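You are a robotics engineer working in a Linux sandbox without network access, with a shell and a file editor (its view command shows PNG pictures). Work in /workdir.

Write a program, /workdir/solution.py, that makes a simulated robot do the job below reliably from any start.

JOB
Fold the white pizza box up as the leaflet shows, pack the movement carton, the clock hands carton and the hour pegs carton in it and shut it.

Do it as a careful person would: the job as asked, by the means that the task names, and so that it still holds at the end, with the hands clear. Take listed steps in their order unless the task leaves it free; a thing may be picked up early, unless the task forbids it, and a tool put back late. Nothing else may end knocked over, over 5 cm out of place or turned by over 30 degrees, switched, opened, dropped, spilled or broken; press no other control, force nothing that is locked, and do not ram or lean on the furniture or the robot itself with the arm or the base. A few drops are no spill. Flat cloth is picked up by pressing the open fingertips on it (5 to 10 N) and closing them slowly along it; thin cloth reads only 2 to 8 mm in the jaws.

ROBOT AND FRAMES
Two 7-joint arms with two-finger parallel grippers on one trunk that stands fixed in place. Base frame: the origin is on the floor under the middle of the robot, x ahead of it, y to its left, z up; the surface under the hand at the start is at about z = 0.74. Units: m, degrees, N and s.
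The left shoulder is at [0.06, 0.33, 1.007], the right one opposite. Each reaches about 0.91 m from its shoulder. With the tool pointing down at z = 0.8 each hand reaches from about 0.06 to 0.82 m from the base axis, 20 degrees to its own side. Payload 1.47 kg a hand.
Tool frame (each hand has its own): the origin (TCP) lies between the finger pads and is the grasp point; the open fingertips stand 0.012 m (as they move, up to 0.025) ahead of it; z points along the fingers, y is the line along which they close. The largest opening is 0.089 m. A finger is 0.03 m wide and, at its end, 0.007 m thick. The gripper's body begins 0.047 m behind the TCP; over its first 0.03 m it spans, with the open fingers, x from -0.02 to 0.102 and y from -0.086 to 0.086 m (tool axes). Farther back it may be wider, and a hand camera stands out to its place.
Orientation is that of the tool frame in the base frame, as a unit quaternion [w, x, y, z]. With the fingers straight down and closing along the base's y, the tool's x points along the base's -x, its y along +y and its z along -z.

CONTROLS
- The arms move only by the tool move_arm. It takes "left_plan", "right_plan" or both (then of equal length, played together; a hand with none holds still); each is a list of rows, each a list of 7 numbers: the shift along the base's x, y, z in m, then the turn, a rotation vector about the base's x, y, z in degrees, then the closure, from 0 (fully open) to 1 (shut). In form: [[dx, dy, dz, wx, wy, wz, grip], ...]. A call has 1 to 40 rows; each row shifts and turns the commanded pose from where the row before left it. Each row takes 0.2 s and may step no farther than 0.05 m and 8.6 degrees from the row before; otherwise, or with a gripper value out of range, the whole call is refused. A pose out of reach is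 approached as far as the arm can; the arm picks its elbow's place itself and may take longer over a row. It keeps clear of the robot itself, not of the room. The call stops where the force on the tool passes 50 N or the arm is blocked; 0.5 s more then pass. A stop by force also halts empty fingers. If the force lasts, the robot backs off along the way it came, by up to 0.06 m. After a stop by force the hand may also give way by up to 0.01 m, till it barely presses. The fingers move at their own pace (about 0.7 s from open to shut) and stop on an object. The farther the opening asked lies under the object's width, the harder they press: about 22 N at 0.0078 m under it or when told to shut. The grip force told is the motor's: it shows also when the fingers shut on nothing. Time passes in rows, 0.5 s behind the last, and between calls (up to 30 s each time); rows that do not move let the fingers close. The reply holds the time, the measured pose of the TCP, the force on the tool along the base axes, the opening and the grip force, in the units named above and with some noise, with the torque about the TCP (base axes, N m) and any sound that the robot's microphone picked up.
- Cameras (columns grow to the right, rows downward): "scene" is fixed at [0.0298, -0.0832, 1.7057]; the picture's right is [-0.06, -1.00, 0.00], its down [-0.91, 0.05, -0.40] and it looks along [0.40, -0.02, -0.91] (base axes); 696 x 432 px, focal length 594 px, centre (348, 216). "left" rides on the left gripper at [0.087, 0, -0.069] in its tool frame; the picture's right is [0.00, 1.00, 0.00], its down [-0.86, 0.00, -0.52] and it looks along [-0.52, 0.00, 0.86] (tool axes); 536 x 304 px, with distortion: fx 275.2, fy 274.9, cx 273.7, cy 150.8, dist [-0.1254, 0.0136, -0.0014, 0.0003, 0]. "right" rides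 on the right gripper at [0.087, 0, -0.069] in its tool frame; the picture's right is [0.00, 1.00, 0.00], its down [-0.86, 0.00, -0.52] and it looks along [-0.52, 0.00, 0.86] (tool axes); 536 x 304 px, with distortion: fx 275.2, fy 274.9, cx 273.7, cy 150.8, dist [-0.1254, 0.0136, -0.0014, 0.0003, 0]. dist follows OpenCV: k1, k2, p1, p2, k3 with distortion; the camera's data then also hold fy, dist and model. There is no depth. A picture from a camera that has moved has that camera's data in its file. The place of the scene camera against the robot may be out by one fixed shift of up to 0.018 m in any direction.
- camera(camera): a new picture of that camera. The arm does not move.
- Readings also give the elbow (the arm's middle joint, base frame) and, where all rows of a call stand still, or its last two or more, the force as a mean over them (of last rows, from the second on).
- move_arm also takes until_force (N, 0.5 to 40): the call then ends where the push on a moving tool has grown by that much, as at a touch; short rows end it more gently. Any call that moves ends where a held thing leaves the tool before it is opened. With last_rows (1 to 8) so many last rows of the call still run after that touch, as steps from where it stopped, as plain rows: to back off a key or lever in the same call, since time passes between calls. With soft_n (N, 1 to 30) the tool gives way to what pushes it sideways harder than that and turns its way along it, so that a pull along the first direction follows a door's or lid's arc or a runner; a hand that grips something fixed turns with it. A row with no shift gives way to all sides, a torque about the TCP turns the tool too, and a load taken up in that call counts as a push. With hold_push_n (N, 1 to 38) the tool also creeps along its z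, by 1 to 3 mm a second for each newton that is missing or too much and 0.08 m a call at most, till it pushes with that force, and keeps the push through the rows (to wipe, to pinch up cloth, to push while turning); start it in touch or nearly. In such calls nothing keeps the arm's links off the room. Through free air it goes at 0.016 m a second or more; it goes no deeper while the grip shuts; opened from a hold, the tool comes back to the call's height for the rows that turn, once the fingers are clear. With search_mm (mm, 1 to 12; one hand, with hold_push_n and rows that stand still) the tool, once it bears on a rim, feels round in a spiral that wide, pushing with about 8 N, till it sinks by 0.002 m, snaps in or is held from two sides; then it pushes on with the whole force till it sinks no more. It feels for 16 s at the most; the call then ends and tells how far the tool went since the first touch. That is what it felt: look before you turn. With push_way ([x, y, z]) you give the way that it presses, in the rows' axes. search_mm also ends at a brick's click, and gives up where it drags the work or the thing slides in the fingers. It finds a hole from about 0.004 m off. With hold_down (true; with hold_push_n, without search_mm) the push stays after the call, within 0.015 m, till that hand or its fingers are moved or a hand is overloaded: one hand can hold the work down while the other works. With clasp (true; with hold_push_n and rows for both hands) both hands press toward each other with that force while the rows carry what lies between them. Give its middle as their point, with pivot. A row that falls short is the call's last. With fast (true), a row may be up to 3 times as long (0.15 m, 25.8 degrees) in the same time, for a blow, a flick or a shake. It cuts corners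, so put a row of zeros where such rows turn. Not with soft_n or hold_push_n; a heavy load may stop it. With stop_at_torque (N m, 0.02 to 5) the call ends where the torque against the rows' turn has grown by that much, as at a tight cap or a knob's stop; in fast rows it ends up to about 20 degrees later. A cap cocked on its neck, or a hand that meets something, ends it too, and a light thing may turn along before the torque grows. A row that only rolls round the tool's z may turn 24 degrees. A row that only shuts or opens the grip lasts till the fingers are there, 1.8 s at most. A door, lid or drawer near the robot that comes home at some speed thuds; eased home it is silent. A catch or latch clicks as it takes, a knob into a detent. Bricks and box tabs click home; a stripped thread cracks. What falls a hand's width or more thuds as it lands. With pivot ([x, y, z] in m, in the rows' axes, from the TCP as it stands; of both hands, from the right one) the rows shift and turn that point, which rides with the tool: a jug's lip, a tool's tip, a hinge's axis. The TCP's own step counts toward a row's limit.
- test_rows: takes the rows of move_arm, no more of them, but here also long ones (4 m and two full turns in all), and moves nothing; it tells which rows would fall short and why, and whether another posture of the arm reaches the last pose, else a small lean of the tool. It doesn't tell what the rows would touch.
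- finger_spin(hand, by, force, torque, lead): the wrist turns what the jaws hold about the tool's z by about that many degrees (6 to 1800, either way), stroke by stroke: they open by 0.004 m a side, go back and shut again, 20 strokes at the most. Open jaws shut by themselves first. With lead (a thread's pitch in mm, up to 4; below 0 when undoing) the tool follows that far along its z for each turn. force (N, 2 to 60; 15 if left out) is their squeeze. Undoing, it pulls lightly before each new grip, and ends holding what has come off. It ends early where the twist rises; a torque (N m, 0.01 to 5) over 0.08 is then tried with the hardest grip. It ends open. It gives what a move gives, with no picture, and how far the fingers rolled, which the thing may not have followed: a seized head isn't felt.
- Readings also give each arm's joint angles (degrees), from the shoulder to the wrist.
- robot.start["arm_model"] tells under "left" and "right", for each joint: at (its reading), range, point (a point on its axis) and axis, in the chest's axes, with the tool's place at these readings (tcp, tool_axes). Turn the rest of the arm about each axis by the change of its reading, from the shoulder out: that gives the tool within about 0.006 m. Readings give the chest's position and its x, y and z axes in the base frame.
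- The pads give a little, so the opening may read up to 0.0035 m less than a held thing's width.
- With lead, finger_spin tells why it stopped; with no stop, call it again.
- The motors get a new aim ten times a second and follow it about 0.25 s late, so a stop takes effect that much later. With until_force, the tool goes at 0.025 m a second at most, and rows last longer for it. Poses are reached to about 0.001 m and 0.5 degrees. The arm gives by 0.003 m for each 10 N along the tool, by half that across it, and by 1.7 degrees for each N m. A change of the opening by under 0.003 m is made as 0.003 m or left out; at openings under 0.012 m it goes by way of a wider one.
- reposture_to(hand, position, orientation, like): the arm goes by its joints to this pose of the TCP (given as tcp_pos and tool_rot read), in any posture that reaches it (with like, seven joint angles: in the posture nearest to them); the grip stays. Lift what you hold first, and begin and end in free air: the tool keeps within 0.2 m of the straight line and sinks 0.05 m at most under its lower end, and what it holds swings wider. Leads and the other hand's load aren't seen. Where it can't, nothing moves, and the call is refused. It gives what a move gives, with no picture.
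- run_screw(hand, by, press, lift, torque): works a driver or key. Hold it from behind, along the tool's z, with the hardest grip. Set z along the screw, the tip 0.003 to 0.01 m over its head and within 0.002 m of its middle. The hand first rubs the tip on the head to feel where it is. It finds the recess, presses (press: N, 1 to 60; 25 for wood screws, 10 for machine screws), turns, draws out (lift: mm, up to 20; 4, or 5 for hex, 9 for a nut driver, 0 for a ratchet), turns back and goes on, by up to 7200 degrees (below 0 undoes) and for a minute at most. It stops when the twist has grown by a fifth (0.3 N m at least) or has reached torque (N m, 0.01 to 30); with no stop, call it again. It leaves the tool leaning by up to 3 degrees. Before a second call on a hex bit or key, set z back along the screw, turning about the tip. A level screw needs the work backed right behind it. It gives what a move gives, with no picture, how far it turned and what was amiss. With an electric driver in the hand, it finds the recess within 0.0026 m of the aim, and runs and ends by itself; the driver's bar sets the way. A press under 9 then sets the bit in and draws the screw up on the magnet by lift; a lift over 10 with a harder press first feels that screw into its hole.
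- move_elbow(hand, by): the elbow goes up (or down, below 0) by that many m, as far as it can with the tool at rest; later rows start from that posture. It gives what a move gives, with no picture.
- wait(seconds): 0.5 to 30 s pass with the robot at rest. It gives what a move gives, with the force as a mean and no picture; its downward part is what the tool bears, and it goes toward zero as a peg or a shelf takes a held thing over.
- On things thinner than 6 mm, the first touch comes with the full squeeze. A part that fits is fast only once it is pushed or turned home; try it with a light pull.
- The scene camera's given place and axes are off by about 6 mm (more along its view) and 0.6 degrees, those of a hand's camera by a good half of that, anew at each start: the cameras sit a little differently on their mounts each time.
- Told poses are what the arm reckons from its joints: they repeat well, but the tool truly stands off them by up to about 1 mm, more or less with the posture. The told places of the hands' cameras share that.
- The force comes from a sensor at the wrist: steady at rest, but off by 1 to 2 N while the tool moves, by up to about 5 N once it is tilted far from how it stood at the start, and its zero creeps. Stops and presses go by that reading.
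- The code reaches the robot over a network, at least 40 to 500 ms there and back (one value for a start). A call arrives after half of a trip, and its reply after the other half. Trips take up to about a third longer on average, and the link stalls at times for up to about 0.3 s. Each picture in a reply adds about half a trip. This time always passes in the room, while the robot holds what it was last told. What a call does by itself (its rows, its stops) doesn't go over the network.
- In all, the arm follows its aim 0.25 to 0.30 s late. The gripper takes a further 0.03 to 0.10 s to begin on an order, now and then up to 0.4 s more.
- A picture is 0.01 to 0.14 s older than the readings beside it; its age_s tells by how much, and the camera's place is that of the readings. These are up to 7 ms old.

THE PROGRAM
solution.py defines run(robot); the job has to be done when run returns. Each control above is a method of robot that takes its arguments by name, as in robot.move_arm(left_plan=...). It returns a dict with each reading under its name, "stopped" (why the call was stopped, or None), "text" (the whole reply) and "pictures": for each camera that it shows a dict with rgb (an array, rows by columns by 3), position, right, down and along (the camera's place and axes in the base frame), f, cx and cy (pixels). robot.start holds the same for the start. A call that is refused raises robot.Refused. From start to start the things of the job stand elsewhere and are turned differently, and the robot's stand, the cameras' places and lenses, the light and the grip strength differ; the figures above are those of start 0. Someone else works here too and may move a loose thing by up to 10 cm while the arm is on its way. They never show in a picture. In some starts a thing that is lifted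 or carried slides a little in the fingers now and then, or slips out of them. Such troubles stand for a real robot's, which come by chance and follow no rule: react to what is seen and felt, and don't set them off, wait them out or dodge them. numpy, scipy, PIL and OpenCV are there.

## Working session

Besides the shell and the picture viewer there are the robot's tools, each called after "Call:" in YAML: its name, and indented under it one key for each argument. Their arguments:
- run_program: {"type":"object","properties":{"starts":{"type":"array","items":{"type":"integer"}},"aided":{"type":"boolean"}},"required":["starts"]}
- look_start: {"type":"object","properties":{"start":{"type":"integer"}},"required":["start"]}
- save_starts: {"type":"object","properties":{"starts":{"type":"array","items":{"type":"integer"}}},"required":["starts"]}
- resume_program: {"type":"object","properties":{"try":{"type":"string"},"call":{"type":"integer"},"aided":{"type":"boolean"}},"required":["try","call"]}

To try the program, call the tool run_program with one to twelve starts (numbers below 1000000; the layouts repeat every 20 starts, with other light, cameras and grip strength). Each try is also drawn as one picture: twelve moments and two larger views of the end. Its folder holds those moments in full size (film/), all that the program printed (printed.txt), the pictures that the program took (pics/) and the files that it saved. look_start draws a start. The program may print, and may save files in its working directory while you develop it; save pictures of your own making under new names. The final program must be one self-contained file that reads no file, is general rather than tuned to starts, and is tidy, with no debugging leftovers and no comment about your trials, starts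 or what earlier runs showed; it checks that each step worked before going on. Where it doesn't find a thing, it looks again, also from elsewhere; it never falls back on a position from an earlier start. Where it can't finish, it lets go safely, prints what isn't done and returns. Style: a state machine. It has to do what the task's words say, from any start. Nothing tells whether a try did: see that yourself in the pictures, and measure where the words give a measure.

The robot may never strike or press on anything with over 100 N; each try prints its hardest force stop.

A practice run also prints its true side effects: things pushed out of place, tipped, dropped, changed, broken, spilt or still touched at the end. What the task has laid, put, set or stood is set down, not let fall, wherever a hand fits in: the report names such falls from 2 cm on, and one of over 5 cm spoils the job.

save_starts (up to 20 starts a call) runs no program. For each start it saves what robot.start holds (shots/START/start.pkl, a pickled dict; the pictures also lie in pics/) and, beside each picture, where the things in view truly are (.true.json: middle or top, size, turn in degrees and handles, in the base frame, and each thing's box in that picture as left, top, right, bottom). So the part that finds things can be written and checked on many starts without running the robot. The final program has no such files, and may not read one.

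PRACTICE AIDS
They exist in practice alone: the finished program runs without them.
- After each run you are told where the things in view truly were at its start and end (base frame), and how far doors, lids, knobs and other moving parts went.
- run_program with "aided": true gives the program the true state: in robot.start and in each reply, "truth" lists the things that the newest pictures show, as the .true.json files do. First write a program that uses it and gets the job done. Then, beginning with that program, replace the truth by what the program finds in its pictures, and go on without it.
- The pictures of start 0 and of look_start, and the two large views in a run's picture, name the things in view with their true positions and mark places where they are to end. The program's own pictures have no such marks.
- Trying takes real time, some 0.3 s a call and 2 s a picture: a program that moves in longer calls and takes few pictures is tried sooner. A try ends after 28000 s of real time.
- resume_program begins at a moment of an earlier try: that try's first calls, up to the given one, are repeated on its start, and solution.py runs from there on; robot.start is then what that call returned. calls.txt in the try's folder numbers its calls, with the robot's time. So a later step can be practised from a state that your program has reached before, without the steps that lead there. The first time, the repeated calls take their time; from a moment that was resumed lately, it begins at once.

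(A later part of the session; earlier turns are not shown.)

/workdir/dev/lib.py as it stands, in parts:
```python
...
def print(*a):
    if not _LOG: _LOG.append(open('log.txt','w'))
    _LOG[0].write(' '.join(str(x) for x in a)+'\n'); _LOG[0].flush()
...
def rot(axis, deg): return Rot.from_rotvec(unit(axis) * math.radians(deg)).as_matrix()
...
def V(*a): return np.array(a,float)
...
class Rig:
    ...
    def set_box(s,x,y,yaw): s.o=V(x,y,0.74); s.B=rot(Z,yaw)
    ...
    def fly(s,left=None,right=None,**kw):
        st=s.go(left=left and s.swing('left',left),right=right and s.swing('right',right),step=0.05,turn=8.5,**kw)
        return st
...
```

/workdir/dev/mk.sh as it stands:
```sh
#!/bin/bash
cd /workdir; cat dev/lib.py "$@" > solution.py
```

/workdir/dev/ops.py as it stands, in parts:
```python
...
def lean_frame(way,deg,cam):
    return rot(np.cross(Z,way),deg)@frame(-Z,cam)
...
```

View /workdir/v/a.png

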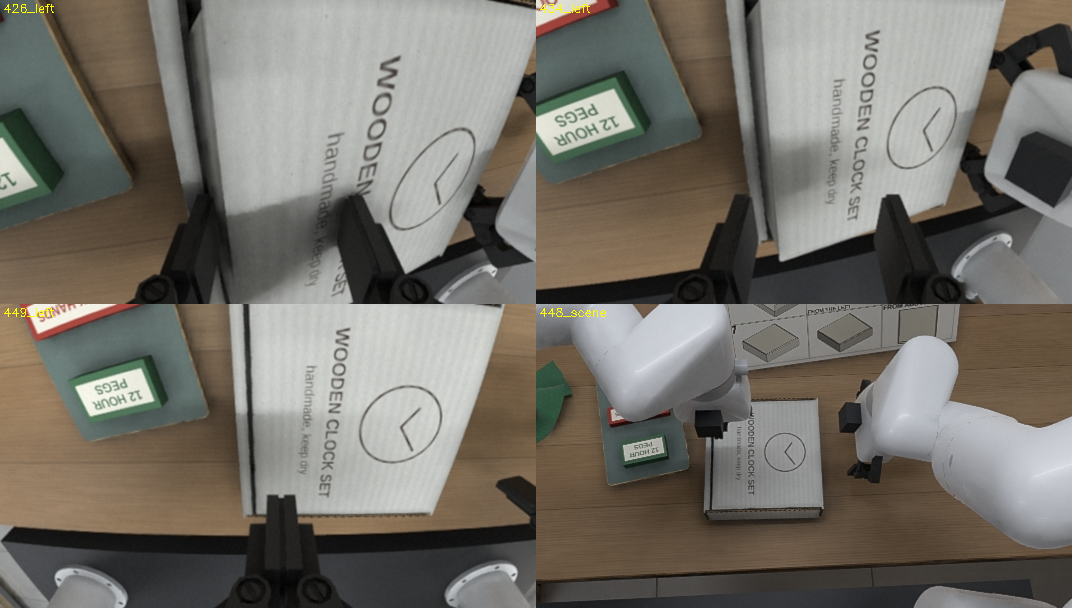

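```bash
cd /workdir; cat dev/top.py | head -20; cat dev/rect.py; python3 - <<'EOF'
import json,glob,pickle,numpy as np
P=json.load(open('dev/poses.json'))
print(type(P), list(P.items())[:2] if isinstance(P,dict) else P[:2])
names={}
for s in range(20):
    for f in glob.glob(f'shots/{s}/pics/*.true.json'):
        d=json.load(open(f)); 
        for t in (d if isinstance(d,list) else d.get('things',d)):
            if not t['name'].startswith('white pizza box '): names.setdefault(t['name'],{})[s]=t
for n,v in names.items(): print(n,len(v),{k:x for k,x in list(v.values())[0].items() if k!='name'})
st=pickle.load(open('shots/0/start.pkl','rb')); print(st.keys()); print({k:(v if k!='rgb' else v.shape) for k,v in st['pictures']['left'].items()})
EOF
```

```text
import sys; sys.path.insert(0,'dev')
from rect import *
res=0.003
xs=np.arange(1.0,0.0,-res); ys=np.arange(0.55,-0.8,-res)
yy,xx=np.meshgrid(ys,xs); P=np.stack([xx,yy,xx*0+0.74],-1)
tiles=[]
for i in range(20):
    s=pickle.load(open(f'shots/{i}/start.pkl','rb')); cam=s['pictures']['scene']
    m=project(cam,P).astype(np.float32); m[((P-cam['position'])@cam['along'])<0.05]=-10
    im=cv2.remap(cam['rgb'],m[...,0],m[...,1],cv2.INTER_LINEAR)[...,::-1].copy()
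    im=np.clip(im*(110/np.median(im[im.sum(2)>0])),0,255).astype(np.uint8)
    for x in np.arange(0.2,0.81,0.1): cv2.line(im,(0,int((1-x)/res)),(12,int((1-x)/res)),(0,255,255),1); cv2.putText(im,f'{x:.1f}',(12,int((1-x)/res)+4),0,0.35,(0,255,255))
    for x in np.arange(0.2,0.81,0.1):
        for y in np.arange(-0.6,0.41,0.2): cv2.circle(im,(int((0.55-y)/res),int((1-x)/res)),1,(0,0,255) if abs(y)<1e-6 else (255,0,0),-1)
    cv2.putText(im,str(i),(400,25),0,0.8,(0,255,0),2); tiles.append(im)
cv2.imwrite('v/a.png',np.vstack([np.hstack(tiles[r*4:r*4+4]) for r in range(5)]))
import json,numpy as np,cv2,pickle
def project(cam,P):
    d=P-np.asarray(cam['position'])
    z=d@np.asarray(cam['along']); x=d@np.asarray(cam['right'])/z; y=d@np.asarray(cam['down'])/z
    if 'dist' in cam:
        k1,k2,p1,p2,k3=cam['dist']; r2=x*x+y*y; g=1+k1*r2+k2*r2*r2+k3*r2**3
        x,y=x*g+2*p1*x*y+p2*(r2+2*x*x), y*g+p1*(r2+2*y*y)+2*p2*x*y
    return np.stack([cam['cx']+cam['f']*x, cam['cy']+cam.get('fy',cam['f'])*y],-1)
def rect(cam,pose,res=0.0005,z=0.743,U=(-0.17,0.17),V=(0.23,-0.39)):
    # picture: columns = -v , rows = -u
    v=np.arange(V[0],V[1],-res); u=np.arange(U[1],U[0],-res)
    vv,uu=np.meshgrid(v,u); a=np.radians(pose[2])
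    P=np.stack([pose[0]+uu*np.cos(a)-vv*np.sin(a),pose[1]+uu*np.sin(a)+vv*np.cos(a),uu*0+z],-1)
    m=project(cam,P).astype(np.float32)
    return cv2.remap(cam['rgb'],m[...,0],m[...,1],cv2.INTER_CUBIC)
if __name__=='__main__':
    poses=json.load(open('dev/poses.json'))
    ref=None;acc=[]
    for i in [0,2,4,8,11,17,18,10]:
        s=pickle.load(open(f'shots/{i}/start.pkl','rb'))
        im=rect(s['pictures']['scene'],poses[str(i)])
        g=cv2.cvtColor(im,cv2.COLOR_RGB2LAB).astype(np.float32)
        f=im[...,2].astype(np.float32); f/=f[300:400,300:500].mean()
        fb=cv2.GaussianBlur(f,(0,0),3)
        if ref is None: ref=fb; acc.append(f); continue
        W=np.eye(2,3,dtype=np.float32)
        mask=np.zeros(f.shape,np.uint8); mask[60:,:]=255
        _,W=cv2.findTransformECC(cv2.GaussianBlur(ref,(0,0),8),cv2.GaussianBlur(fb,(0,0),8),W,cv2.MOTION_TRANSLATION,(3,200,1e-6),mask,1)
        _,W=cv2.findTransformECC(ref,fb,W,cv2.MOTION_AFFINE,(3,200,1e-6),mask,1)
        print(i,W.round(3).tolist())
        acc.append(cv2.warpAffine(f,W,f.shape[::-1],flags=cv2.INTER_LINEAR|cv2.WARP_INVERSE_MAP))
    m=np.median(acc,0)
    out=cv2.cvtColor(np.clip(m*200,0,255).astype(np.uint8),cv2.COLOR_GRAY2BGR)
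    cv2.imwrite('v/a.png',out)
<class 'dict'> [('0', [0.423, -0.136, 6.461810062498777]), ('1', [0.459, -0.158, -1.5795784413267593])]
white pizza box 20 {'centre': [0.423, -0.136, 0.741], 'size': [0.193, 0.183, 0.003], 'yaw': -174.0, 'tilt': 0, 'foot_top_z': [0.74, 0.743], 'box': [-14, -23, 149, 134]}
movement carton 20 {'centre': [0.559, 0.179, 0.763], 'size': [0.058, 0.058, 0.022], 'yaw': 100.0, 'tilt': 0, 'foot_top_z': [0.752, 0.774], 'box': [258, 132, 303, 176]}
clock hands carton 20 {'centre': [0.475, 0.163, 0.76], 'size': [0.105, 0.032, 0.016], 'yaw': 100.0, 'tilt': 0, 'foot_top_z': [0.752, 0.768], 'box': [230, 83, 310, 121]}
hour pegs carton 20 {'centre': [0.401, 0.15, 0.761], 'size': [0.075, 0.042, 0.018], 'yaw': 100.0, 'tilt': 0, 'foot_top_z': [0.752, 0.77], 'box': [225, 23, 293, 70]}
box folding leaflet 6 {'centre': [0.672, -0.198, 0.873], 'size': [0.42, 0.193, 0.265], 'yaw': -84.0, 'tilt': 0, 'foot_top_z': [0.74, 1.005], 'box': [-14, 146, 204, 333]}
order goods board 18 {'centre': [0.48, 0.164, 0.746], 'size': [0.14, 0.25, 0.012], 'yaw': 100.0, 'tilt': 0, 'foot_top_z': [0.74, 0.752], 'box': [198, -1, 328, 179]}
green cloth 6 {'centre': [0.532, 0.429, 0.757], 'corners': [[0.491, 0.544, 0.741], [0.572, 0.286, 0.75], [0.648, 0.333, 0.741], [0.498, 0.553, 0.768]], 'top_z': 0.8, 'own_corners': [[0.491, 0.544, 0.741], [0.52, 0.453, 0.74], [0.648, 0.333, 0.741], [0.467, 0.393, 0.741]], 'lies_open': 0.25, 'box': [238, -31, 477, 118]}
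dict_keys(['stopped', 'text', 'time', 'left_tcp_pos', 'left_tool_rot', 'left_force', 'left_ft_torque', 'left_width', 'left_grasp_force', 'left_joint angles', 'left_elbow', 'right_tcp_pos', 'right_tool_rot', 'right_force', 'right_ft_torque', 'right_width', 'right_grasp_force', 'right_joint angles', 'right_elbow', 'chest position', 'chest axes', 'pictures', 'arm_model'])
{'position': array([0.3429, 0.1718, 1.1171]), 'right': array([-8.0e-04,  1.0e+00,  1.1e-03]), 'down': array([8.553e-01, 1.000e-04, 5.181e-01]), 'along': array([ 0.5181,  0.0013, -0.8553]), 'f': 275.2, 'cx': 273.7, 'cy': 150.8, 'fy': 274.9, 'dist': array([-0.1254,  0.0136, -0.0014,  0.0003,  0.    ]), 'model': 'radial', 'age_s': 0.028, 'rgb': (304, 536, 3)}
```

```bash
cd /workdir; python3 dev/top.py; python3 -c "
import cv2; a=cv2.imread('v/a.png'); print(a.shape); cv2.imwrite('v/a.png',a)"; python3 - <<'EOF'
import json,glob,pickle,numpy as np
P=json.load(open('/workdir/dev/poses.json'))
for s in range(20):
    T={}
    for f in glob.glob(f'/workdir/shots/{s}/pics/*.true.json'):
        d=json.load(open(f))
        for t in (d if isinstance(d,list) else d.get('things',d)): T[t['name']]=t
    f=lambda n: (T[n]['centre'][:2],T[n].get('yaw')) if n in T else None
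    st=pickle.load(open(f'/workdir/shots/{s}/start.pkl','rb'))
    print(s,np.round(P[str(s)],3).tolist(),'leaf',f('box folding leaflet'),'board',f('order goods board'),'L',np.round(st['left_tcp_pos'],2).tolist(),'R',np.round(st['right_tcp_pos'],2).tolist(),round(st['chest position'][2],3))
EOF
```

```text
(1670, 1800, 3)
0 [0.423, -0.136, 6.462] leaf ([0.672, -0.198], -84.0) board ([0.48, 0.164], 100.0) L [0.43, 0.17, 1.05] R [0.54, -0.16, 0.98] 1.007
1 [0.459, -0.158, -1.58] leaf None board ([0.486, 0.144], -103.0) L [0.57, 0.33, 1.02] R [0.37, -0.11, 1.07] 1.007
2 [0.492, -0.262, 1.956] leaf None board ([0.46, 0.08], 9.0) L [0.46, 0.08, 1.02] R [0.46, -0.34, 1.01] 1.007
3 [0.421, -0.148, -1.956] leaf ([0.683, -0.167], -87.0) board ([0.466, 0.194], 92.0) L [0.43, 0.18, 1.04] R [0.38, -0.1, 1.08] 1.007
4 [0.416, -0.17, -7.375] leaf ([0.696, -0.288], -87.0) board ([0.474, 0.111], 83.0) L [0.38, 0.11, 1.07] R [0.46, -0.28, 1.04] 1.007
5 [0.43, -0.136, -27.067] leaf None board ([0.432, 0.175], -95.0) L [0.45, 0.26, 1.06] R [0.44, -0.15, 1.02] 1.007
6 [0.524, -0.078, 6.167] leaf None board ([0.533, 0.225], -88.0) L [0.41, 0.22, 1.08] R [0.45, -0.12, 1.03] 1.007
7 [0.448, -0.137, 8.641] leaf None board ([0.448, 0.19], 72.0) L [0.4, 0.24, 1.04] R [0.44, -0.14, 1.07] 1.007
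8 [0.497, -0.107, -5.032] leaf None board ([0.551, 0.253], -89.0) L [0.49, 0.25, 1.01] R [0.48, -0.09, 1.06] 1.007
9 [0.546, -0.247, -28.327] leaf None board ([0.572, 0.062], 78.0) L [0.43, 0.17, 1.08] R [0.46, -0.28, 1.03] 1.007
10 [0.416, -0.118, -10.83] leaf ([0.686, -0.278], -92.0) board None L [0.39, 0.25, 1.08] R [0.44, -0.15, 1.01] 1.007
11 [0.477, -0.269, -18.211] leaf None board ([0.513, 0.14], 88.0) L [0.37, 0.12, 1.08] R [0.41, -0.28, 1.08] 1.007
12 [0.428, -0.166, -0.655] leaf None board ([0.438, 0.14], -90.0) L [0.42, 0.19, 1.05] R [0.37, -0.14, 1.08] 1.007
13 [0.504, -0.232, 1.49] leaf None board ([0.481, 0.088], 81.0) L [0.45, 0.11, 1.03] R [0.39, -0.25, 1.06] 1.007
14 [0.498, -0.304, 4.086] leaf None board ([0.46, 0.088], -104.0) L [0.45, 0.13, 1.04] R [0.46, -0.35, 1.06] 1.007
15 [0.448, -0.061, -19.498] leaf ([0.727, -0.063], -92.0) board None L [0.39, 0.24, 1.08] R [0.45, -0.11, 1.0] 1.007
16 [0.485, -0.228, -16.675] leaf None board ([0.513, 0.087], 86.0) L [0.44, 0.15, 1.03] R [0.43, -0.18, 1.03] 1.007
17 [0.472, -0.173, 10.632] leaf None board ([0.446, 0.148], -109.0) L [0.51, 0.2, 0.99] R [0.43, -0.17, 1.02] 1.007
18 [0.429, -0.141, -2.984] leaf ([0.708, -0.217], -93.0) board ([0.438, 0.19], -90.0) L [0.42, 0.19, 1.03] R [0.42, -0.19, 1.03] 1.007
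19 [0.515, -0.295, 12.623] leaf None board ([0.543, 0.04], 107.0) L [0.46, 0.08, 0.98] R [0.42, -0.31, 1.07] 1.007
```

View /workdir/v/a.png

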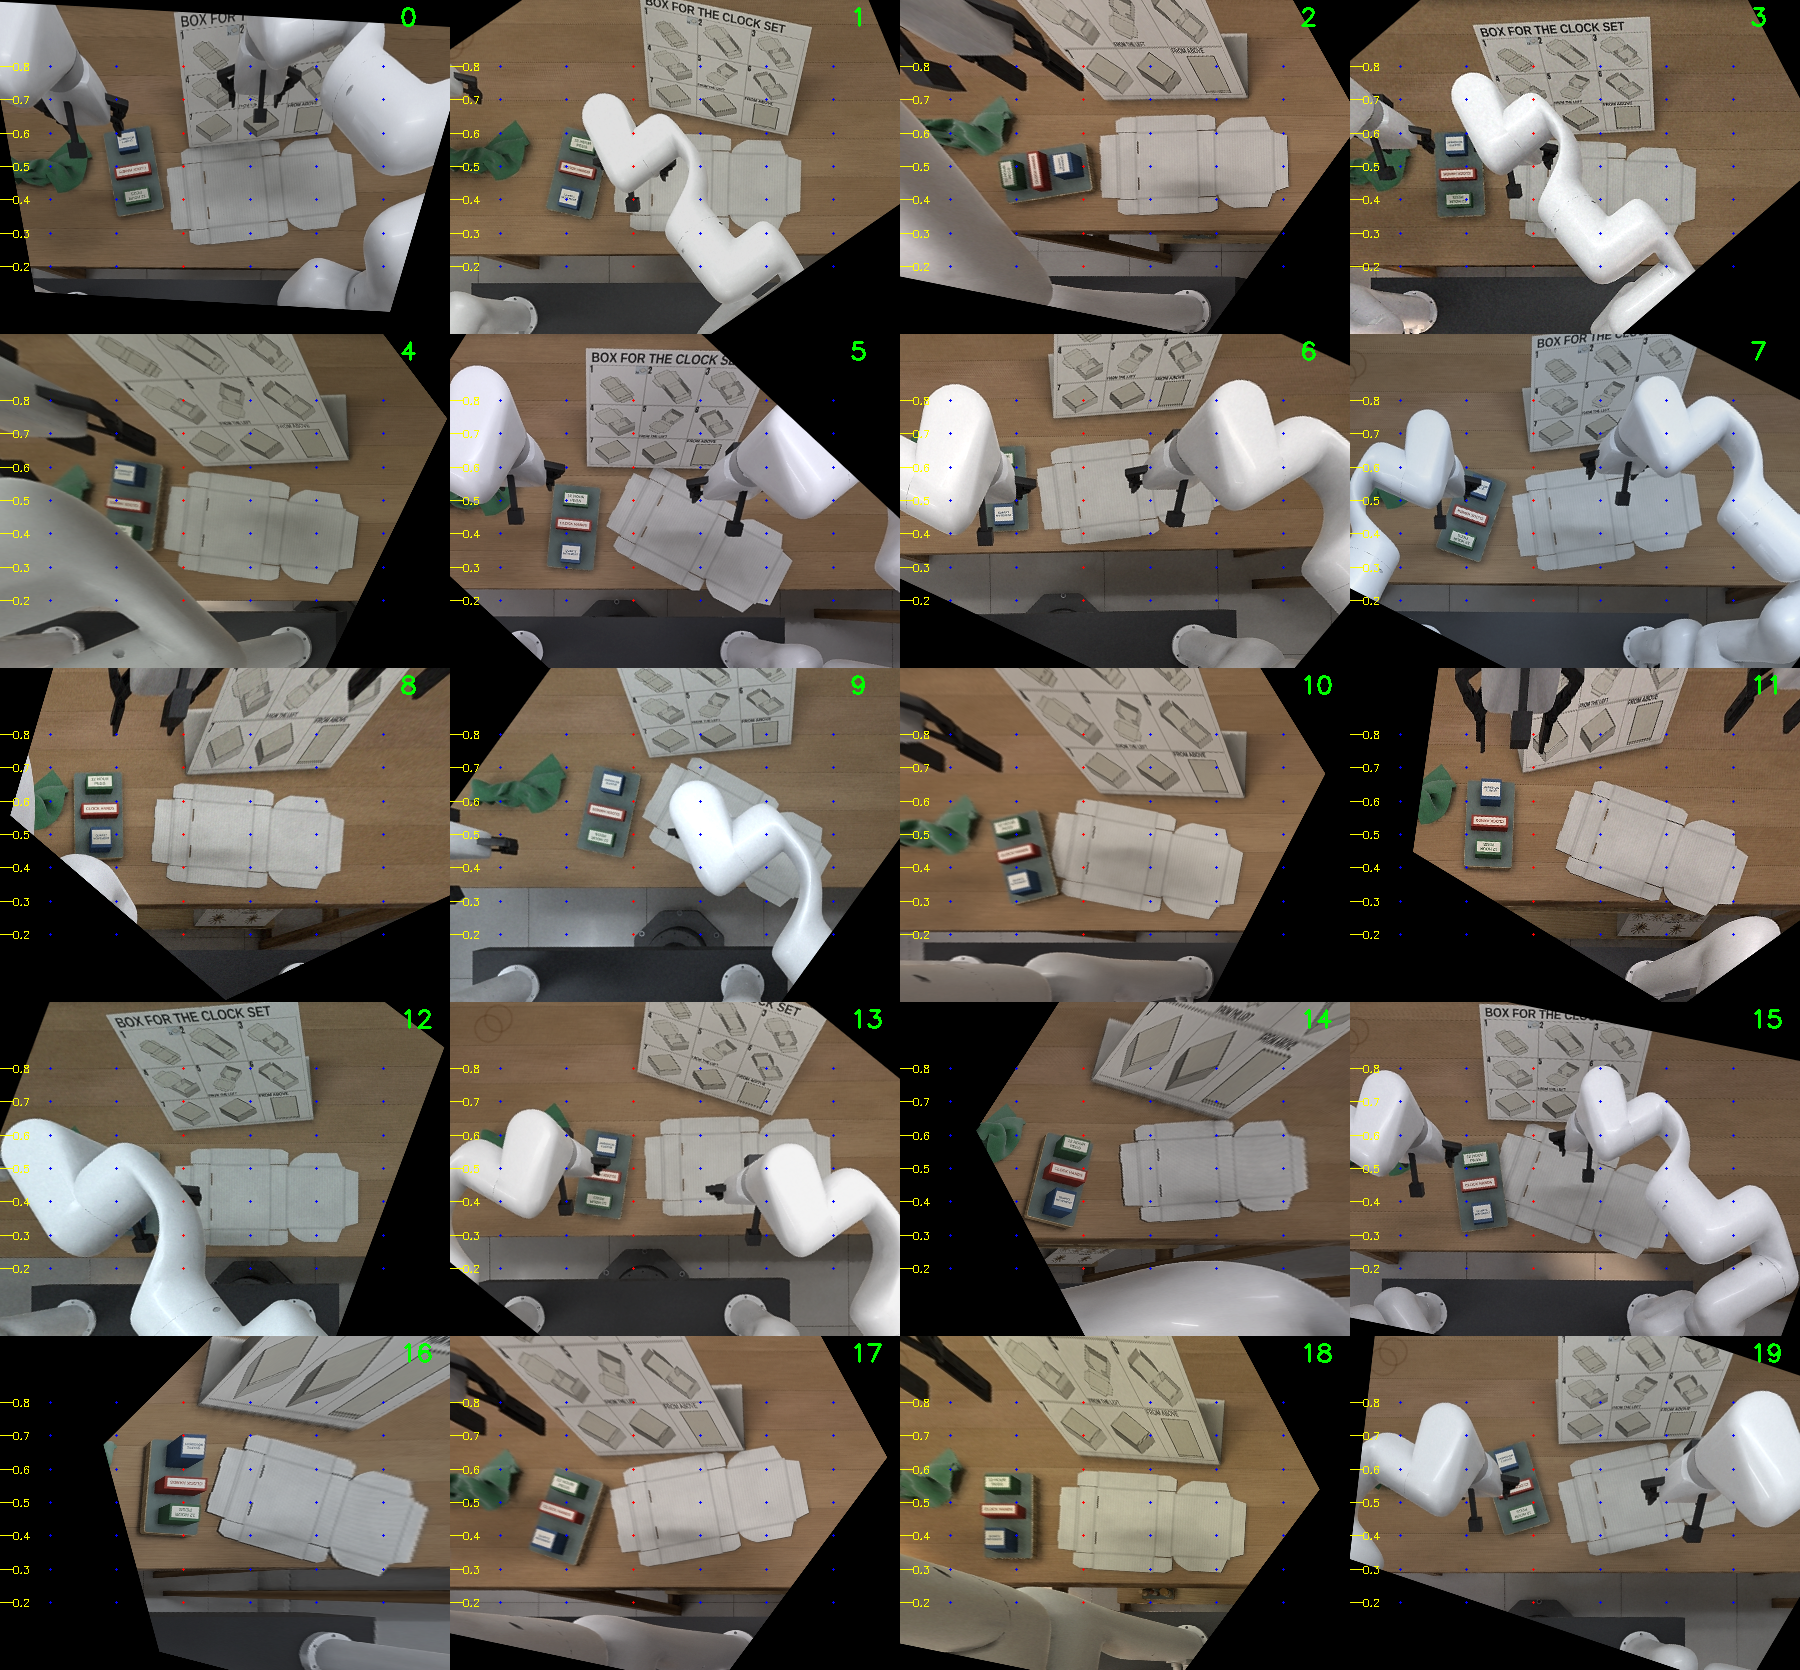

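```bash
cd /workdir; python3 - <<'EOF'
import pickle,numpy as np
np.set_printoptions(precision=3,suppress=True,linewidth=200)
st=pickle.load(open('shots/0/start.pkl','rb'))
m=st['arm_model']['right']
for k,v in m.items(): print(k,np.round(np.array(v),3).tolist())
EOF
cat > dev/e1.py <<'EOF'
import pickle
def main(robot):
    g=Rig(robot); g.set_box(0,0,0); D=[]
    def snap(*hs):
        for h in hs:
            r=robot.camera(camera=h); p=dict(r['pictures'][h]); p['rgb']=cv2.imencode('.png',p['rgb'])[1]
            D.append(dict(hand=h,pic=p,truth=r.get('truth'),read={k:v for k,v in g.r.items() if k not in('pictures','truth','text','arm_model')}))
    def at(x,y,z,a,lean=0): 
        c=rot(Z,a)@X
        return (V(x,y,z),lean_frame(c,lean,c),0)
    T={t['name']:t for t in robot.start['truth']}; b=T['white pizza box']; x,y=b['centre'][:2]
    g.fly(left=at(0.38,0.2,1.07,180),right=at(0.38,-0.22,1.07,180)); snap('left','right')
    g.fly(left=at(0.42,0.2,1.07,360),right=at(0.42,-0.22,1.07,0)); snap('left','right')
    g.fly(right=at(x-0.02,y-0.24,0.92,0),left=at(x-0.04,y+0.16,0.92,0)); snap('left','right')
    g.fly(right=at(x-0.06,y-0.24,0.92,170),left=at(x-0.06,y+0.16,0.92,190)); snap('left','right')
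    pickle.dump(D,open('data.pkl','wb'))
EOF
dev/mk.sh dev/ops.py dev/e1.py
```

```text
at [-21.56, 9.01, 43.5, 107.03, -6.77, 66.53, -155.75]
range [[-175.0, 175.0], [-116.0, 118.0], [-175.0, 175.0], [-3.0, 181.0], [-175.0, 175.0], [-95.0, 178.0], [-175.0, 175.0]]
point [[0.06, -0.33, 0.0], [0.06, -0.33, 0.0], [0.103, -0.347, 0.289], [0.151, -0.327, 0.283], [0.469, -0.194, 0.218], [0.469, -0.194, 0.218], [0.538, -0.162, 0.121]]
axis [[0.0, 0.0, 1.0], [0.368, 0.93, 0.0], [0.146, -0.058, 0.988], [-0.366, 0.924, 0.108], [0.836, 0.377, -0.398], [-0.411, 0.912, -0.0], [0.0, -0.0, -1.0]]
Traceback (most recent call last):
    return bound(*args, **kwds)
numpy._core._exceptions._UFuncOutputCastingError: Cannot cast ufunc 'multiply' output from dtype('float64') to dtype('bool') with casting rule 'same_kind'

During handling of the above exception, another exception occurred:

Traceback (most recent call last):
  File "<stdin>", line 5, in <module>
numpy._core._exceptions._UFuncOutputCastingError: Cannot cast ufunc 'multiply' output from dtype('float64') to dtype('bool') with casting rule 'same_kind'
```

Call:
run_program:
  starts: [1,2,5,9,14,19]
  aided: true

```text
start 1: the program ran to its end; ended at 20 s after 12 calls; force stops 0; side effects: none; picture: runs/064_start1/film.png
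truly, at the start (base frame, m): white pizza box middle [0.459, -0.158, 0.741], turned 178.0 degrees; movement carton middle [0.408, 0.162, 0.763], turned -103.0 degrees; white pizza box inside top [0.459, -0.159, 0.743], turned 178.0 degrees; clock hands carton middle [0.491, 0.143, 0.76], turned -103.0 degrees; hour pegs carton middle [0.564, 0.125, 0.761], turned -103.0 degrees; green cloth middle [0.532, 0.429, 0.757], its own corners [[0.491, 0.544, 0.741], [0.52, 0.453, 0.74], [0.648, 0.333, 0.741], [0.467, 0.393, 0.741]], 25% lying open; white pizza box right side middle [0.338, -0.154, 0.741], turned to 0.0 degrees (shut 90.0, open 0.0); white pizza box right front ear middle [0.342, -0.037, 0.741], turned to -0.0 degrees (shut 90.0, open 0.0); order goods board middle [0.486, 0.144, 0.746], turned -103.0 degrees; white pizza box front wall middle [0.462, -0.041, 0.741], turned to -0.0 degrees (shut 90.0, open 0.0); white pizza box wall top middle [0.463, -0.013, 0.741], turned to -0.0 degrees (shut 90.0, open 0.0); white pizza box inner wall middle [0.464, 0.014, 0.741], turned to 0.0 degrees (shut 90.0, open 0.0); white pizza box right back ear middle [0.335, -0.27, 0.741], turned to 0.0 degrees (shut 90.0, open 0.0); white pizza box back wall middle [0.456, -0.274, 0.741], turned to -0.0 degrees (shut 90.0, open 0.0); white pizza box left side middle [0.58, -0.161, 0.741], turned to 0.0 degrees (shut 90.0, open 0.0); white pizza box left front ear middle [0.583, -0.043, 0.741], turned to -0.0 degrees (shut 90.0, open 0.0)
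truly, at the end (base frame, m): white pizza box middle [0.459, -0.158, 0.741], turned 178.0 degrees; movement carton middle [0.408, 0.162, 0.763], turned -103.0 degrees; white pizza box inside top [0.459, -0.159, 0.743], turned 178.0 degrees; clock hands carton middle [0.491, 0.143, 0.76], turned -103.0 degrees; hour pegs carton middle [0.564, 0.125, 0.761], turned -103.0 degrees; white pizza box lid middle [0.453, -0.385, 0.741], turned to 0.0 degrees (shut 90.0, open 0.0); white pizza box right lid wing middle [0.342, -0.385, 0.741], turned to 0.0 degrees (shut 90.0, open 0.0); white pizza box wall top middle [0.463, -0.013, 0.741], turned to -0.0 degrees (shut 90.0, open 0.0); white pizza box inner wall middle [0.464, 0.014, 0.741], turned to 0.0 degrees (shut 90.0, open 0.0); white pizza box right front ear middle [0.342, -0.037, 0.741], turned to -0.0 degrees (shut 90.0, open 0.0); white pizza box front wall middle [0.462, -0.041, 0.741], turned to -0.0 degrees (shut 90.0, open 0.0); white pizza box lid flap middle [0.45, -0.491, 0.741], turned to 0.0 degrees (shut 90.0, open 0.0); white pizza box back wall middle [0.456, -0.274, 0.741], turned to -0.0 degrees (shut 90.0, open 0.0); white pizza box right back ear middle [0.335, -0.27, 0.741], turned to 0.0 degrees (shut 90.0, open 0.0); order goods board middle [0.486, 0.144, 0.746], turned -103.0 degrees; white pizza box left lid wing middle [0.564, -0.391, 0.741], turned to 0.0 degrees (shut 90.0, open 0.0)
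truly, parts that move: white pizza box right side turns from 90 (shut) to 0 (open) degrees: 0 at the start, 0 to 0 on the way, 0 at the end; white pizza box right front ear turns from 90 (shut) to 0 (open) degrees: -0 at the start, -0 to -0 on the way, -0 at the end; white pizza box front wall turns from 90 (shut) to 0 (open) degrees: -0 at the start, -0 to -0 on the way, -0 at the end; white pizza box wall top turns from 90 (shut) to 0 (open) degrees: -0 at the start, -0 to -0 on the way, -0 at the end; white pizza box inner wall turns from 90 (shut) to 0 (open) degrees: 0 at the start, 0 to 0 on the way, 0 at the end; white pizza box right back ear turns from 90 (shut) to 0 (open) degrees: 0 at the start, 0 to 0 on the way, 0 at the end; white pizza box back wall turns from 90 (shut) to 0 (open) degrees: -0 at the start, -0 to -0 on the way, -0 at the end; white pizza box left side turns from 90 (shut) to 0 (open) degrees: 0 at the start, 0 to 0 on the way, 0 at the end

start 2: the program ran to its end; ended at 25 s after 12 calls; force stops 0; side effects: none; picture: runs/064_start2/film.png
truly, at the start (base frame, m): white pizza box middle [0.492, -0.262, 0.741], turned -178.0 degrees; movement carton middle [0.473, 0.001, 0.763], turned 9.0 degrees; white pizza box inside top [0.492, -0.263, 0.743], turned -178.0 degrees; clock hands carton middle [0.459, 0.085, 0.76], turned 9.0 degrees; hour pegs carton middle [0.447, 0.159, 0.761], turned 9.0 degrees; order goods board middle [0.46, 0.08, 0.746], turned 9.0 degrees; white pizza box back wall middle [0.496, -0.378, 0.741], turned to -0.0 degrees (shut 90.0, open 0.0); white pizza box right back ear middle [0.375, -0.381, 0.741], turned to 0.0 degrees (shut 90.0, open 0.0); white pizza box right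 side middle [0.371, -0.266, 0.741], turned to 0.0 degrees (shut 90.0, open 0.0); white pizza box lid middle [0.5, -0.489, 0.741], turned to 0.0 degrees (shut 90.0, open 0.0); white pizza box left back ear middle [0.617, -0.373, 0.741], turned to 0.0 degrees (shut 90.0, open 0.0); white pizza box right lid wing middle [0.389, -0.496, 0.741], turned to 0.0 degrees (shut 90.0, open 0.0); white pizza box left side middle [0.613, -0.258, 0.741], turned to 0.0 degrees (shut 90.0, open 0.0); white pizza box inner wall middle [0.486, -0.09, 0.741], turned to 0.0 degrees (shut 90.0, open 0.0); white pizza box front wall middle [0.488, -0.145, 0.741], turned to -0.0 degrees (shut 90.0, open 0.0); white pizza box right front ear middle [0.367, -0.148, 0.741], turned to -0.0 degrees (shut 90.0, open 0.0)
truly, at the end (base frame, m): white pizza box middle [0.492, -0.262, 0.741], turned -178.0 degrees; movement carton middle [0.473, 0.001, 0.763], turned 9.0 degrees; white pizza box inside top [0.492, -0.263, 0.743], turned -178.0 degrees; clock hands carton middle [0.459, 0.085, 0.76], turned 9.0 degrees; hour pegs carton middle [0.447, 0.159, 0.761], turned 9.0 degrees; white pizza box right lid wing middle [0.389, -0.496, 0.741], turned to 0.0 degrees (shut 90.0, open 0.0); white pizza box inner wall middle [0.486, -0.09, 0.741], turned to 0.0 degrees (shut 90.0, open 0.0); white pizza box wall top middle [0.487, -0.118, 0.741], turned to -0.0 degrees (shut 90.0, open 0.0); white pizza box front wall middle [0.488, -0.145, 0.741], turned to -0.0 degrees (shut 90.0, open 0.0); white pizza box lid middle [0.5, -0.489, 0.741], turned to 0.0 degrees (shut 90.0, open 0.0); white pizza box right front ear middle [0.367, -0.148, 0.741], turned to -0.0 degrees (shut 90.0, open 0.0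); white pizza box lid flap middle [0.503, -0.595, 0.741], turned to 0.0 degrees (shut 90.0, open 0.0); white pizza box right back ear middle [0.375, -0.381, 0.741], turned to 0.0 degrees (shut 90.0, open 0.0); white pizza box back wall middle [0.496, -0.378, 0.741], turned to -0.0 degrees (shut 90.0, open 0.0); white pizza box right side middle [0.371, -0.266, 0.741], turned to 0.0 degrees (shut 90.0, open 0.0); order goods board middle [0.46, 0.08, 0.746], turned 9.0 degrees
truly, parts that move: white pizza box back wall turns from 90 (shut) to 0 (open) degrees: -0 at the start, -0 to -0 on the way, -0 at the end; white pizza box right back ear turns from 90 (shut) to 0 (open) degrees: 0 at the start, 0 to 0 on the way, 0 at the end; white pizza box right side turns from 90 (shut) to 0 (open) degrees: 0 at the start, 0 to 0 on the way, 0 at the end; white pizza box lid turns from 90 (shut) to 0 (open) degrees: 0 at the start, 0 to 0 on the way, 0 at the end; white pizza box left back ear turns from 90 (shut) to 0 (open) degrees: 0 at the start, 0 to 0 on the way, 0 at the end; white pizza box right lid wing turns from 90 (shut) to 0 (open) degrees: 0 at the start, 0 to 0 on the way, 0 at the end; white pizza box left side turns from 90 (shut) to 0 (open) degrees: 0 at the start, 0 to 0 on the way, 0 at the end; white pizza box inner wall turns from 90 (shut) to 0 (open) degrees: 0 at the start, 0 to 0 on the way, 0 at the end

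start 5: the program ran to its end; ended at 17 s after 12 calls; force stops 0; side effects: none; picture: runs/064_start5/film.png
truly, at the start (base frame, m): white pizza box middle [0.43, -0.136, 0.741], turned 153.0 degrees; movement carton middle [0.353, 0.182, 0.763], turned -95.0 degrees; white pizza box inside top [0.429, -0.138, 0.743], turned 153.0 degrees; clock hands carton middle [0.437, 0.175, 0.76], turned -95.0 degrees; hour pegs carton middle [0.512, 0.168, 0.761], turned -95.0 degrees; white pizza box left side middle [0.537, -0.192, 0.741], turned to 0.0 degrees (shut 90.0, open 0.0); white pizza box back wall middle [0.376, -0.24, 0.741], turned to -0.0 degrees (shut 90.0, open 0.0); white pizza box front wall middle [0.483, -0.033, 0.741], turned to -0.0 degrees (shut 90.0, open 0.0); white pizza box right side middle [0.322, -0.081, 0.741], turned to 0.0 degrees (shut 90.0, open 0.0); white pizza box left back ear middle [0.484, -0.295, 0.741], turned to 0.0 degrees (shut 90.0, open 0.0); white pizza box wall top middle [0.495, -0.008, 0.741], turned to -0.0 degrees (shut 90.0, open 0.0); order goods board middle [0.432, 0.175, 0.746], turned -95.0 degrees; white pizza box left front ear middle [0.591, -0.087, 0.741], turned to -0.0 degrees (shut 90.0, open 0.0); white pizza box right back ear middle [0.269, -0.184, 0.741], turned to 0.0 degrees (shut 90.0, open 0.0); white pizza box inner wall middle [0.508, 0.016, 0.741], turned to 0.0 degrees (shut 90.0, open 0.0); white pizza box right front ear middle [0.376, 0.023, 0.741], turned to -0.0 degrees (shut 90.0, open 0.0)
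truly, at the end (base frame, m): white pizza box middle [0.43, -0.136, 0.741], turned 153.0 degrees; movement carton middle [0.353, 0.182, 0.763], turned -95.0 degrees; white pizza box inside top [0.429, -0.138, 0.743], turned 153.0 degrees; clock hands carton middle [0.437, 0.175, 0.76], turned -95.0 degrees; hour pegs carton middle [0.512, 0.168, 0.761], turned -95.0 degrees; white pizza box right front ear middle [0.376, 0.023, 0.741], turned to -0.0 degrees (shut 90.0, open 0.0); white pizza box left lid wing middle [0.423, -0.392, 0.741], turned to 0.0 degrees (shut 90.0, open 0.0); white pizza box lid middle [0.326, -0.338, 0.741], turned to -0.0 degrees (shut 90.0, open 0.0); white pizza box lid flap middle [0.277, -0.433, 0.741], turned to 0.0 degrees (shut 90.0, open 0.0); white pizza box right side middle [0.322, -0.081, 0.741], turned to 0.0 degrees (shut 90.0, open 0.0); white pizza box front wall middle [0.483, -0.033, 0.741], turned to -0.0 degrees (shut 90.0, open 0.0); white pizza box wall top middle [0.495, -0.008, 0.741], turned to -0.0 degrees (shut 90.0, open 0.0); white pizza box back wall middle [0.376, -0.24, 0.741], turned to -0.0 degrees (shut 90.0, open 0.0); white pizza box inner wall middle [0.508, 0.016, 0.741], turned to 0.0 degrees (shut 90.0, open 0.0); white pizza box left back ear middle [0.484, -0.295, 0.741], turned to 0.0 degrees (shut 90.0, open 0.0); order goods board middle [0.432, 0.175, 0.746], turned -95.0 degrees
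truly, parts that move: white pizza box left side turns from 90 (shut) to 0 (open) degrees: 0 at the start, 0 to 0 on the way, 0 at the end; white pizza box back wall turns from 90 (shut) to 0 (open) degrees: -0 at the start, -0 to -0 on the way, -0 at the end; white pizza box front wall turns from 90 (shut) to 0 (open) degrees: -0 at the start, -0 to -0 on the way, -0 at the end; white pizza box right side turns from 90 (shut) to 0 (open) degrees: 0 at the start, 0 to 0 on the way, 0 at the end; white pizza box left back ear turns from 90 (shut) to 0 (open) degrees: 0 at the start, 0 to 0 on the way, 0 at the end; white pizza box wall top turns from 90 (shut) to 0 (open) degrees: -0 at the start, -0 to -0 on the way, -0 at the end; white pizza box left front ear turns from 90 (shut) to 0 (open) degrees: -0 at the start, -0 to -0 on the way, -0 at the end; white pizza box right back ear turns from 90 (shut) to 0 (open) degrees: 0 at the start, 0 to 0 on the way, 0 at the end

start 9: the program ran to its end; ended at 18 s after 12 calls; force stops 0; side effects: none; picture: runs/064_start9/film.png
truly, at the start (base frame, m): white pizza box middle [0.546, -0.247, 0.741], turned 152.0 degrees; movement carton middle [0.65, 0.045, 0.763], turned 78.0 degrees; white pizza box inside top [0.545, -0.249, 0.743], turned 152.0 degrees; clock hands carton middle [0.567, 0.063, 0.76], turned 78.0 degrees; hour pegs carton middle [0.494, 0.078, 0.761], turned 78.0 degrees; white pizza box right back ear middle [0.384, -0.292, 0.741], turned to 0.0 degrees (shut 90.0, open 0.0); white pizza box back wall middle [0.491, -0.35, 0.741], turned to -0.0 degrees (shut 90.0, open 0.0); white pizza box right side middle [0.439, -0.19, 0.741], turned to 0.0 degrees (shut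 90.0, open 0.0); white pizza box right lid wing middle [0.339, -0.398, 0.741], turned to 0.0 degrees (shut 90.0, open 0.0); white pizza box lid middle [0.438, -0.447, 0.741], turned to -0.0 degrees (shut 90.0, open 0.0); white pizza box left back ear middle [0.597, -0.407, 0.741], turned to 0.0 degrees (shut 90.0, open 0.0); white pizza box right front ear middle [0.495, -0.087, 0.741], turned to -0.0 degrees (shut 90.0, open 0.0); white pizza box front wall middle [0.601, -0.145, 0.741], turned to -0.0 degrees (shut 90.0, open 0.0); white pizza box left side middle [0.652, -0.305, 0.741], turned to 0.0 degrees (shut 90.0, open 0.0); white pizza box wall top middle [0.614, -0.121, 0.741], turned to -0.0 degrees (shut 90.0, open 0.0); order goods board middle [0.572, 0.062, 0.746], turned 78.0 degrees
truly, at the end (base frame, m): white pizza box middle [0.546, -0.247, 0.741], turned 152.0 degrees; movement carton middle [0.65, 0.045, 0.763], turned 78.0 degrees; white pizza box inside top [0.545, -0.249, 0.743], turned 152.0 degrees; clock hands carton middle [0.567, 0.063, 0.76], turned 78.0 degrees; hour pegs carton middle [0.494, 0.078, 0.761], turned 78.0 degrees; white pizza box right front ear middle [0.495, -0.087, 0.741], turned to -0.0 degrees (shut 90.0, open 0.0); white pizza box left lid wing middle [0.534, -0.503, 0.741], turned to 0.0 degrees (shut 90.0, open 0.0); white pizza box lid middle [0.438, -0.447, 0.741], turned to -0.0 degrees (shut 90.0, open 0.0); white pizza box lid flap middle [0.387, -0.541, 0.741], turned to 0.0 degrees (shut 90.0, open 0.0); white pizza box right side middle [0.439, -0.19, 0.741], turned to 0.0 degrees (shut 90.0, open 0.0); white pizza box front wall middle [0.601, -0.145, 0.741], turned to -0.0 degrees (shut 90.0,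 open 0.0); white pizza box wall top middle [0.614, -0.121, 0.741], turned to -0.0 degrees (shut 90.0, open 0.0); white pizza box left back ear middle [0.597, -0.407, 0.741], turned to 0.0 degrees (shut 90.0, open 0.0); white pizza box back wall middle [0.491, -0.35, 0.741], turned to -0.0 degrees (shut 90.0, open 0.0); white pizza box inner wall middle [0.627, -0.096, 0.741], turned to 0.0 degrees (shut 90.0, open 0.0); order goods board middle [0.572, 0.062, 0.746], turned 78.0 degrees
truly, parts that move: white pizza box right back ear turns from 90 (shut) to 0 (open) degrees: 0 at the start, 0 to 0 on the way, 0 at the end; white pizza box back wall turns from 90 (shut) to 0 (open) degrees: -0 at the start, -0 to -0 on the way, -0 at the end; white pizza box right side turns from 90 (shut) to 0 (open) degrees: 0 at the start, 0 to 0 on the way, 0 at the end; white pizza box right lid wing turns from 90 (shut) to 0 (open) degrees: 0 at the start, 0 to 0 on the way, 0 at the end; white pizza box lid turns from 90 (shut) to 0 (open) degrees: -0 at the start, -0 to -0 on the way, -0 at the end; white pizza box left back ear turns from 90 (shut) to 0 (open) degrees: 0 at the start, 0 to 0 on the way, 0 at the end; white pizza box right front ear turns from 90 (shut) to 0 (open) degrees: -0 at the start, -0 to -0 on the way, -0 at the end; white pizza box front wall turns from 90 (shut) to 0 (open) degrees: -0 at the start, -0 to -0 on the way, -0 at the end

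start 14: the program ran to its end; ended at 18 s after 12 calls; force stops 0; side effects: none; picture: runs/064_start14/film.png
truly, at the start (base frame, m): white pizza box middle [0.498, -0.304, 0.741], turned -176.0 degrees; movement carton middle [0.382, 0.107, 0.763], turned -104.0 degrees; white pizza box inside top [0.498, -0.306, 0.743], turned -176.0 degrees; clock hands carton middle [0.465, 0.087, 0.76], turned -104.0 degrees; hour pegs carton middle [0.538, 0.069, 0.761], turned -104.0 degrees; order goods board middle [0.46, 0.088, 0.746], turned -104.0 degrees; white pizza box back wall middle [0.507, -0.42, 0.741], turned to -0.0 degrees (shut 90.0, open 0.0); white pizza box right side middle [0.377, -0.312, 0.741], turned to 0.0 degrees (shut 90.0, open 0.0); white pizza box right back ear middle [0.386, -0.428, 0.741], turned to 0.0 degrees (shut 90.0, open 0.0); white pizza box left side middle [0.619, -0.295, 0.741], turned to 0.0 degrees (shut 90.0, open 0.0); white pizza box front wall middle [0.49, -0.188, 0.741], turned to -0.0 degrees (shut 90.0, open 0.0); white pizza box left back ear middle [0.627, -0.411, 0.741], turned to 0.0 degrees (shut 90.0, open 0.0); white pizza box right front ear middle [0.369, -0.195, 0.741], turned to -0.0 degrees (shut 90.0, open 0.0); white pizza box lid middle [0.514, -0.531, 0.741], turned to 0.0 degrees (shut 90.0, open 0.0); white pizza box wall top middle [0.488, -0.16, 0.741], turned to -0.0 degrees (shut 90.0, open 0.0); white pizza box right lid wing middle [0.404, -0.542, 0.741], turned to 0.0 degrees (shut 90.0, open 0.0)
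truly, at the end (base frame, m): white pizza box middle [0.498, -0.304, 0.741], turned -176.0 degrees; movement carton middle [0.382, 0.107, 0.763], turned -104.0 degrees; white pizza box inside top [0.498, -0.306, 0.743], turned -176.0 degrees; clock hands carton middle [0.465, 0.087, 0.76], turned -104.0 degrees; hour pegs carton middle [0.538, 0.069, 0.761], turned -104.0 degrees; white pizza box right lid wing middle [0.404, -0.542, 0.741], turned to 0.0 degrees (shut 90.0, open 0.0); white pizza box inner wall middle [0.486, -0.133, 0.741], turned to 0.0 degrees (shut 90.0, open 0.0); white pizza box wall top middle [0.488, -0.16, 0.741], turned to -0.0 degrees (shut 90.0, open 0.0); white pizza box front wall middle [0.49, -0.188, 0.741], turned to -0.0 degrees (shut 90.0, open 0.0); white pizza box lid middle [0.514, -0.531, 0.741], turned to 0.0 degrees (shut 90.0, open 0.0); white pizza box right front ear middle [0.369, -0.195, 0.741], turned to -0.0 degrees (shut 90.0, open 0.0); white pizza box lid flap middle [0.522, -0.637, 0.741], turned to 0.0 degrees (shut 90.0, open 0.0); white pizza box right back ear middle [0.386, -0.428, 0.741], turned to 0.0 degrees (shut 90.0, open 0.0); white pizza box back wall middle [0.507, -0.42, 0.741], turned to -0.0 degrees (shut 90.0, open 0.0); white pizza box left front ear middle [0.611, -0.178, 0.741], turned to -0.0 degrees (shut 90.0, open 0.0); white pizza box right side middle [0.377, -0.312, 0.741], turned to 0.0 degrees (shut 90.0, open 0.0)
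truly, parts that move: white pizza box back wall turns from 90 (shut) to 0 (open) degrees: -0 at the start, -0 to -0 on the way, -0 at the end; white pizza box right side turns from 90 (shut) to 0 (open) degrees: 0 at the start, 0 to 0 on the way, 0 at the end; white pizza box right back ear turns from 90 (shut) to 0 (open) degrees: 0 at the start, 0 to 0 on the way, 0 at the end; white pizza box left side turns from 90 (shut) to 0 (open) degrees: 0 at the start, 0 to 0 on the way, 0 at the end; white pizza box front wall turns from 90 (shut) to 0 (open) degrees: -0 at the start, -0 to -0 on the way, -0 at the end; white pizza box left back ear turns from 90 (shut) to 0 (open) degrees: 0 at the start, 0 to 0 on the way, 0 at the end; white pizza box right front ear turns from 90 (shut) to 0 (open) degrees: -0 at the start, -0 to -0 on the way, -0 at the end; white pizza box lid turns from 90 (shut) to 0 (open) degrees: 0 at the start, 0 to 0 on the way, 0 at the end

start 19: the program ran to its end; ended at 16 s after 12 calls; force stops 0; side effects: none; picture: runs/064_start19/film.png
truly, at the start (base frame, m): white pizza box middle [0.515, -0.295, 0.741], turned -167.0 degrees; movement carton middle [0.62, 0.063, 0.763], turned 107.0 degrees; white pizza box inside top [0.515, -0.297, 0.743], turned -167.0 degrees; clock hands carton middle [0.538, 0.039, 0.76], turned 107.0 degrees; hour pegs carton middle [0.466, 0.017, 0.761], turned 107.0 degrees; order goods board middle [0.543, 0.04, 0.746], turned 107.0 degrees; white pizza box inner wall middle [0.477, -0.128, 0.741], turned to 0.0 degrees (shut 90.0, open 0.0); white pizza box right side middle [0.396, -0.322, 0.741], turned to 0.0 degrees (shut 90.0, open 0.0); white pizza box wall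 top middle [0.483, -0.155, 0.741], turned to -0.0 degrees (shut 90.0, open 0.0); white pizza box right front ear middle [0.371, -0.207, 0.741], turned to -0.0 degrees (shut 90.0, open 0.0); white pizza box right back ear middle [0.422, -0.435, 0.741], turned to 0.0 degrees (shut 90.0, open 0.0); green cloth middle [0.582, 0.329, 0.757], its own corners [[0.541, 0.444, 0.741], [0.57, 0.353, 0.74], [0.698, 0.233, 0.741], [0.517, 0.293, 0.741]], 25% lying open; white pizza box front wall middle [0.489, -0.182, 0.741], turned to -0.0 degrees (shut 90.0, open 0.0); white pizza box back wall middle [0.54, -0.409, 0.741], turned to -0.0 degrees (shut 90.0, open 0.0); white pizza box left front ear middle [0.607, -0.154, 0.741], turned to -0.0 degrees (shut 90.0, open 0.0); white pizza box left side middle [0.633, -0.269, 0.741], turned to 0.0 degrees (shut 90.0, open 0.0)
truly, at the end (base frame, m): white pizza box middle [0.515, -0.295, 0.741], turned -167.0 degrees; movement carton middle [0.62, 0.063, 0.763], turned 107.0 degrees; white pizza box inside top [0.515, -0.297, 0.743], turned -167.0 degrees; clock hands carton middle [0.538, 0.039, 0.76], turned 107.0 degrees; hour pegs carton middle [0.466, 0.017, 0.761], turned 107.0 degrees; white pizza box right lid wing middle [0.457, -0.544, 0.741], turned to 0.0 degrees (shut 90.0, open 0.0); white pizza box inner wall middle [0.477, -0.128, 0.741], turned to 0.0 degrees (shut 90.0, open 0.0); white pizza box wall top middle [0.483, -0.155, 0.741], turned to -0.0 degrees (shut 90.0, open 0.0); white pizza box front wall middle [0.489, -0.182, 0.741], turned to -0.0 degrees (shut 90.0, open 0.0); white pizza box right back ear middle [0.422, -0.435, 0.741], turned to 0.0 degrees (shut 90.0, open 0.0); white pizza box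 right front ear middle [0.371, -0.207, 0.741], turned to -0.0 degrees (shut 90.0, open 0.0); white pizza box lid middle [0.564, -0.517, 0.741], turned to 0.0 degrees (shut 90.0, open 0.0); white pizza box back wall middle [0.54, -0.409, 0.741], turned to -0.0 degrees (shut 90.0, open 0.0); white pizza box left front ear middle [0.607, -0.154, 0.741], turned to -0.0 degrees (shut 90.0, open 0.0); white pizza box lid flap middle [0.587, -0.621, 0.741], turned to 0.0 degrees (shut 90.0, open 0.0); order goods board middle [0.543, 0.04, 0.746], turned 107.0 degrees
truly, parts that move: white pizza box inner wall turns from 90 (shut) to 0 (open) degrees: 0 at the start, 0 to 0 on the way, 0 at the end; white pizza box right side turns from 90 (shut) to 0 (open) degrees: 0 at the start, 0 to 0 on the way, 0 at the end; white pizza box wall top turns from 90 (shut) to 0 (open) degrees: -0 at the start, -0 to -0 on the way, -0 at the end; white pizza box right front ear turns from 90 (shut) to 0 (open) degrees: -0 at the start, -0 to -0 on the way, -0 at the end; white pizza box right back ear turns from 90 (shut) to 0 (open) degrees: 0 at the start, 0 to 0 on the way, 0 at the end; white pizza box front wall turns from 90 (shut) to 0 (open) degrees: -0 at the start, -0 to -0 on the way, -0 at the end; white pizza box back wall turns from 90 (shut) to 0 (open) degrees: -0 at the start, -0 to -0 on the way, -0 at the end; white pizza box left front ear turns from 90 (shut) to 0 (open) degrees: -0 at the start, -0 to -0 on the way, -0 at the end
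```

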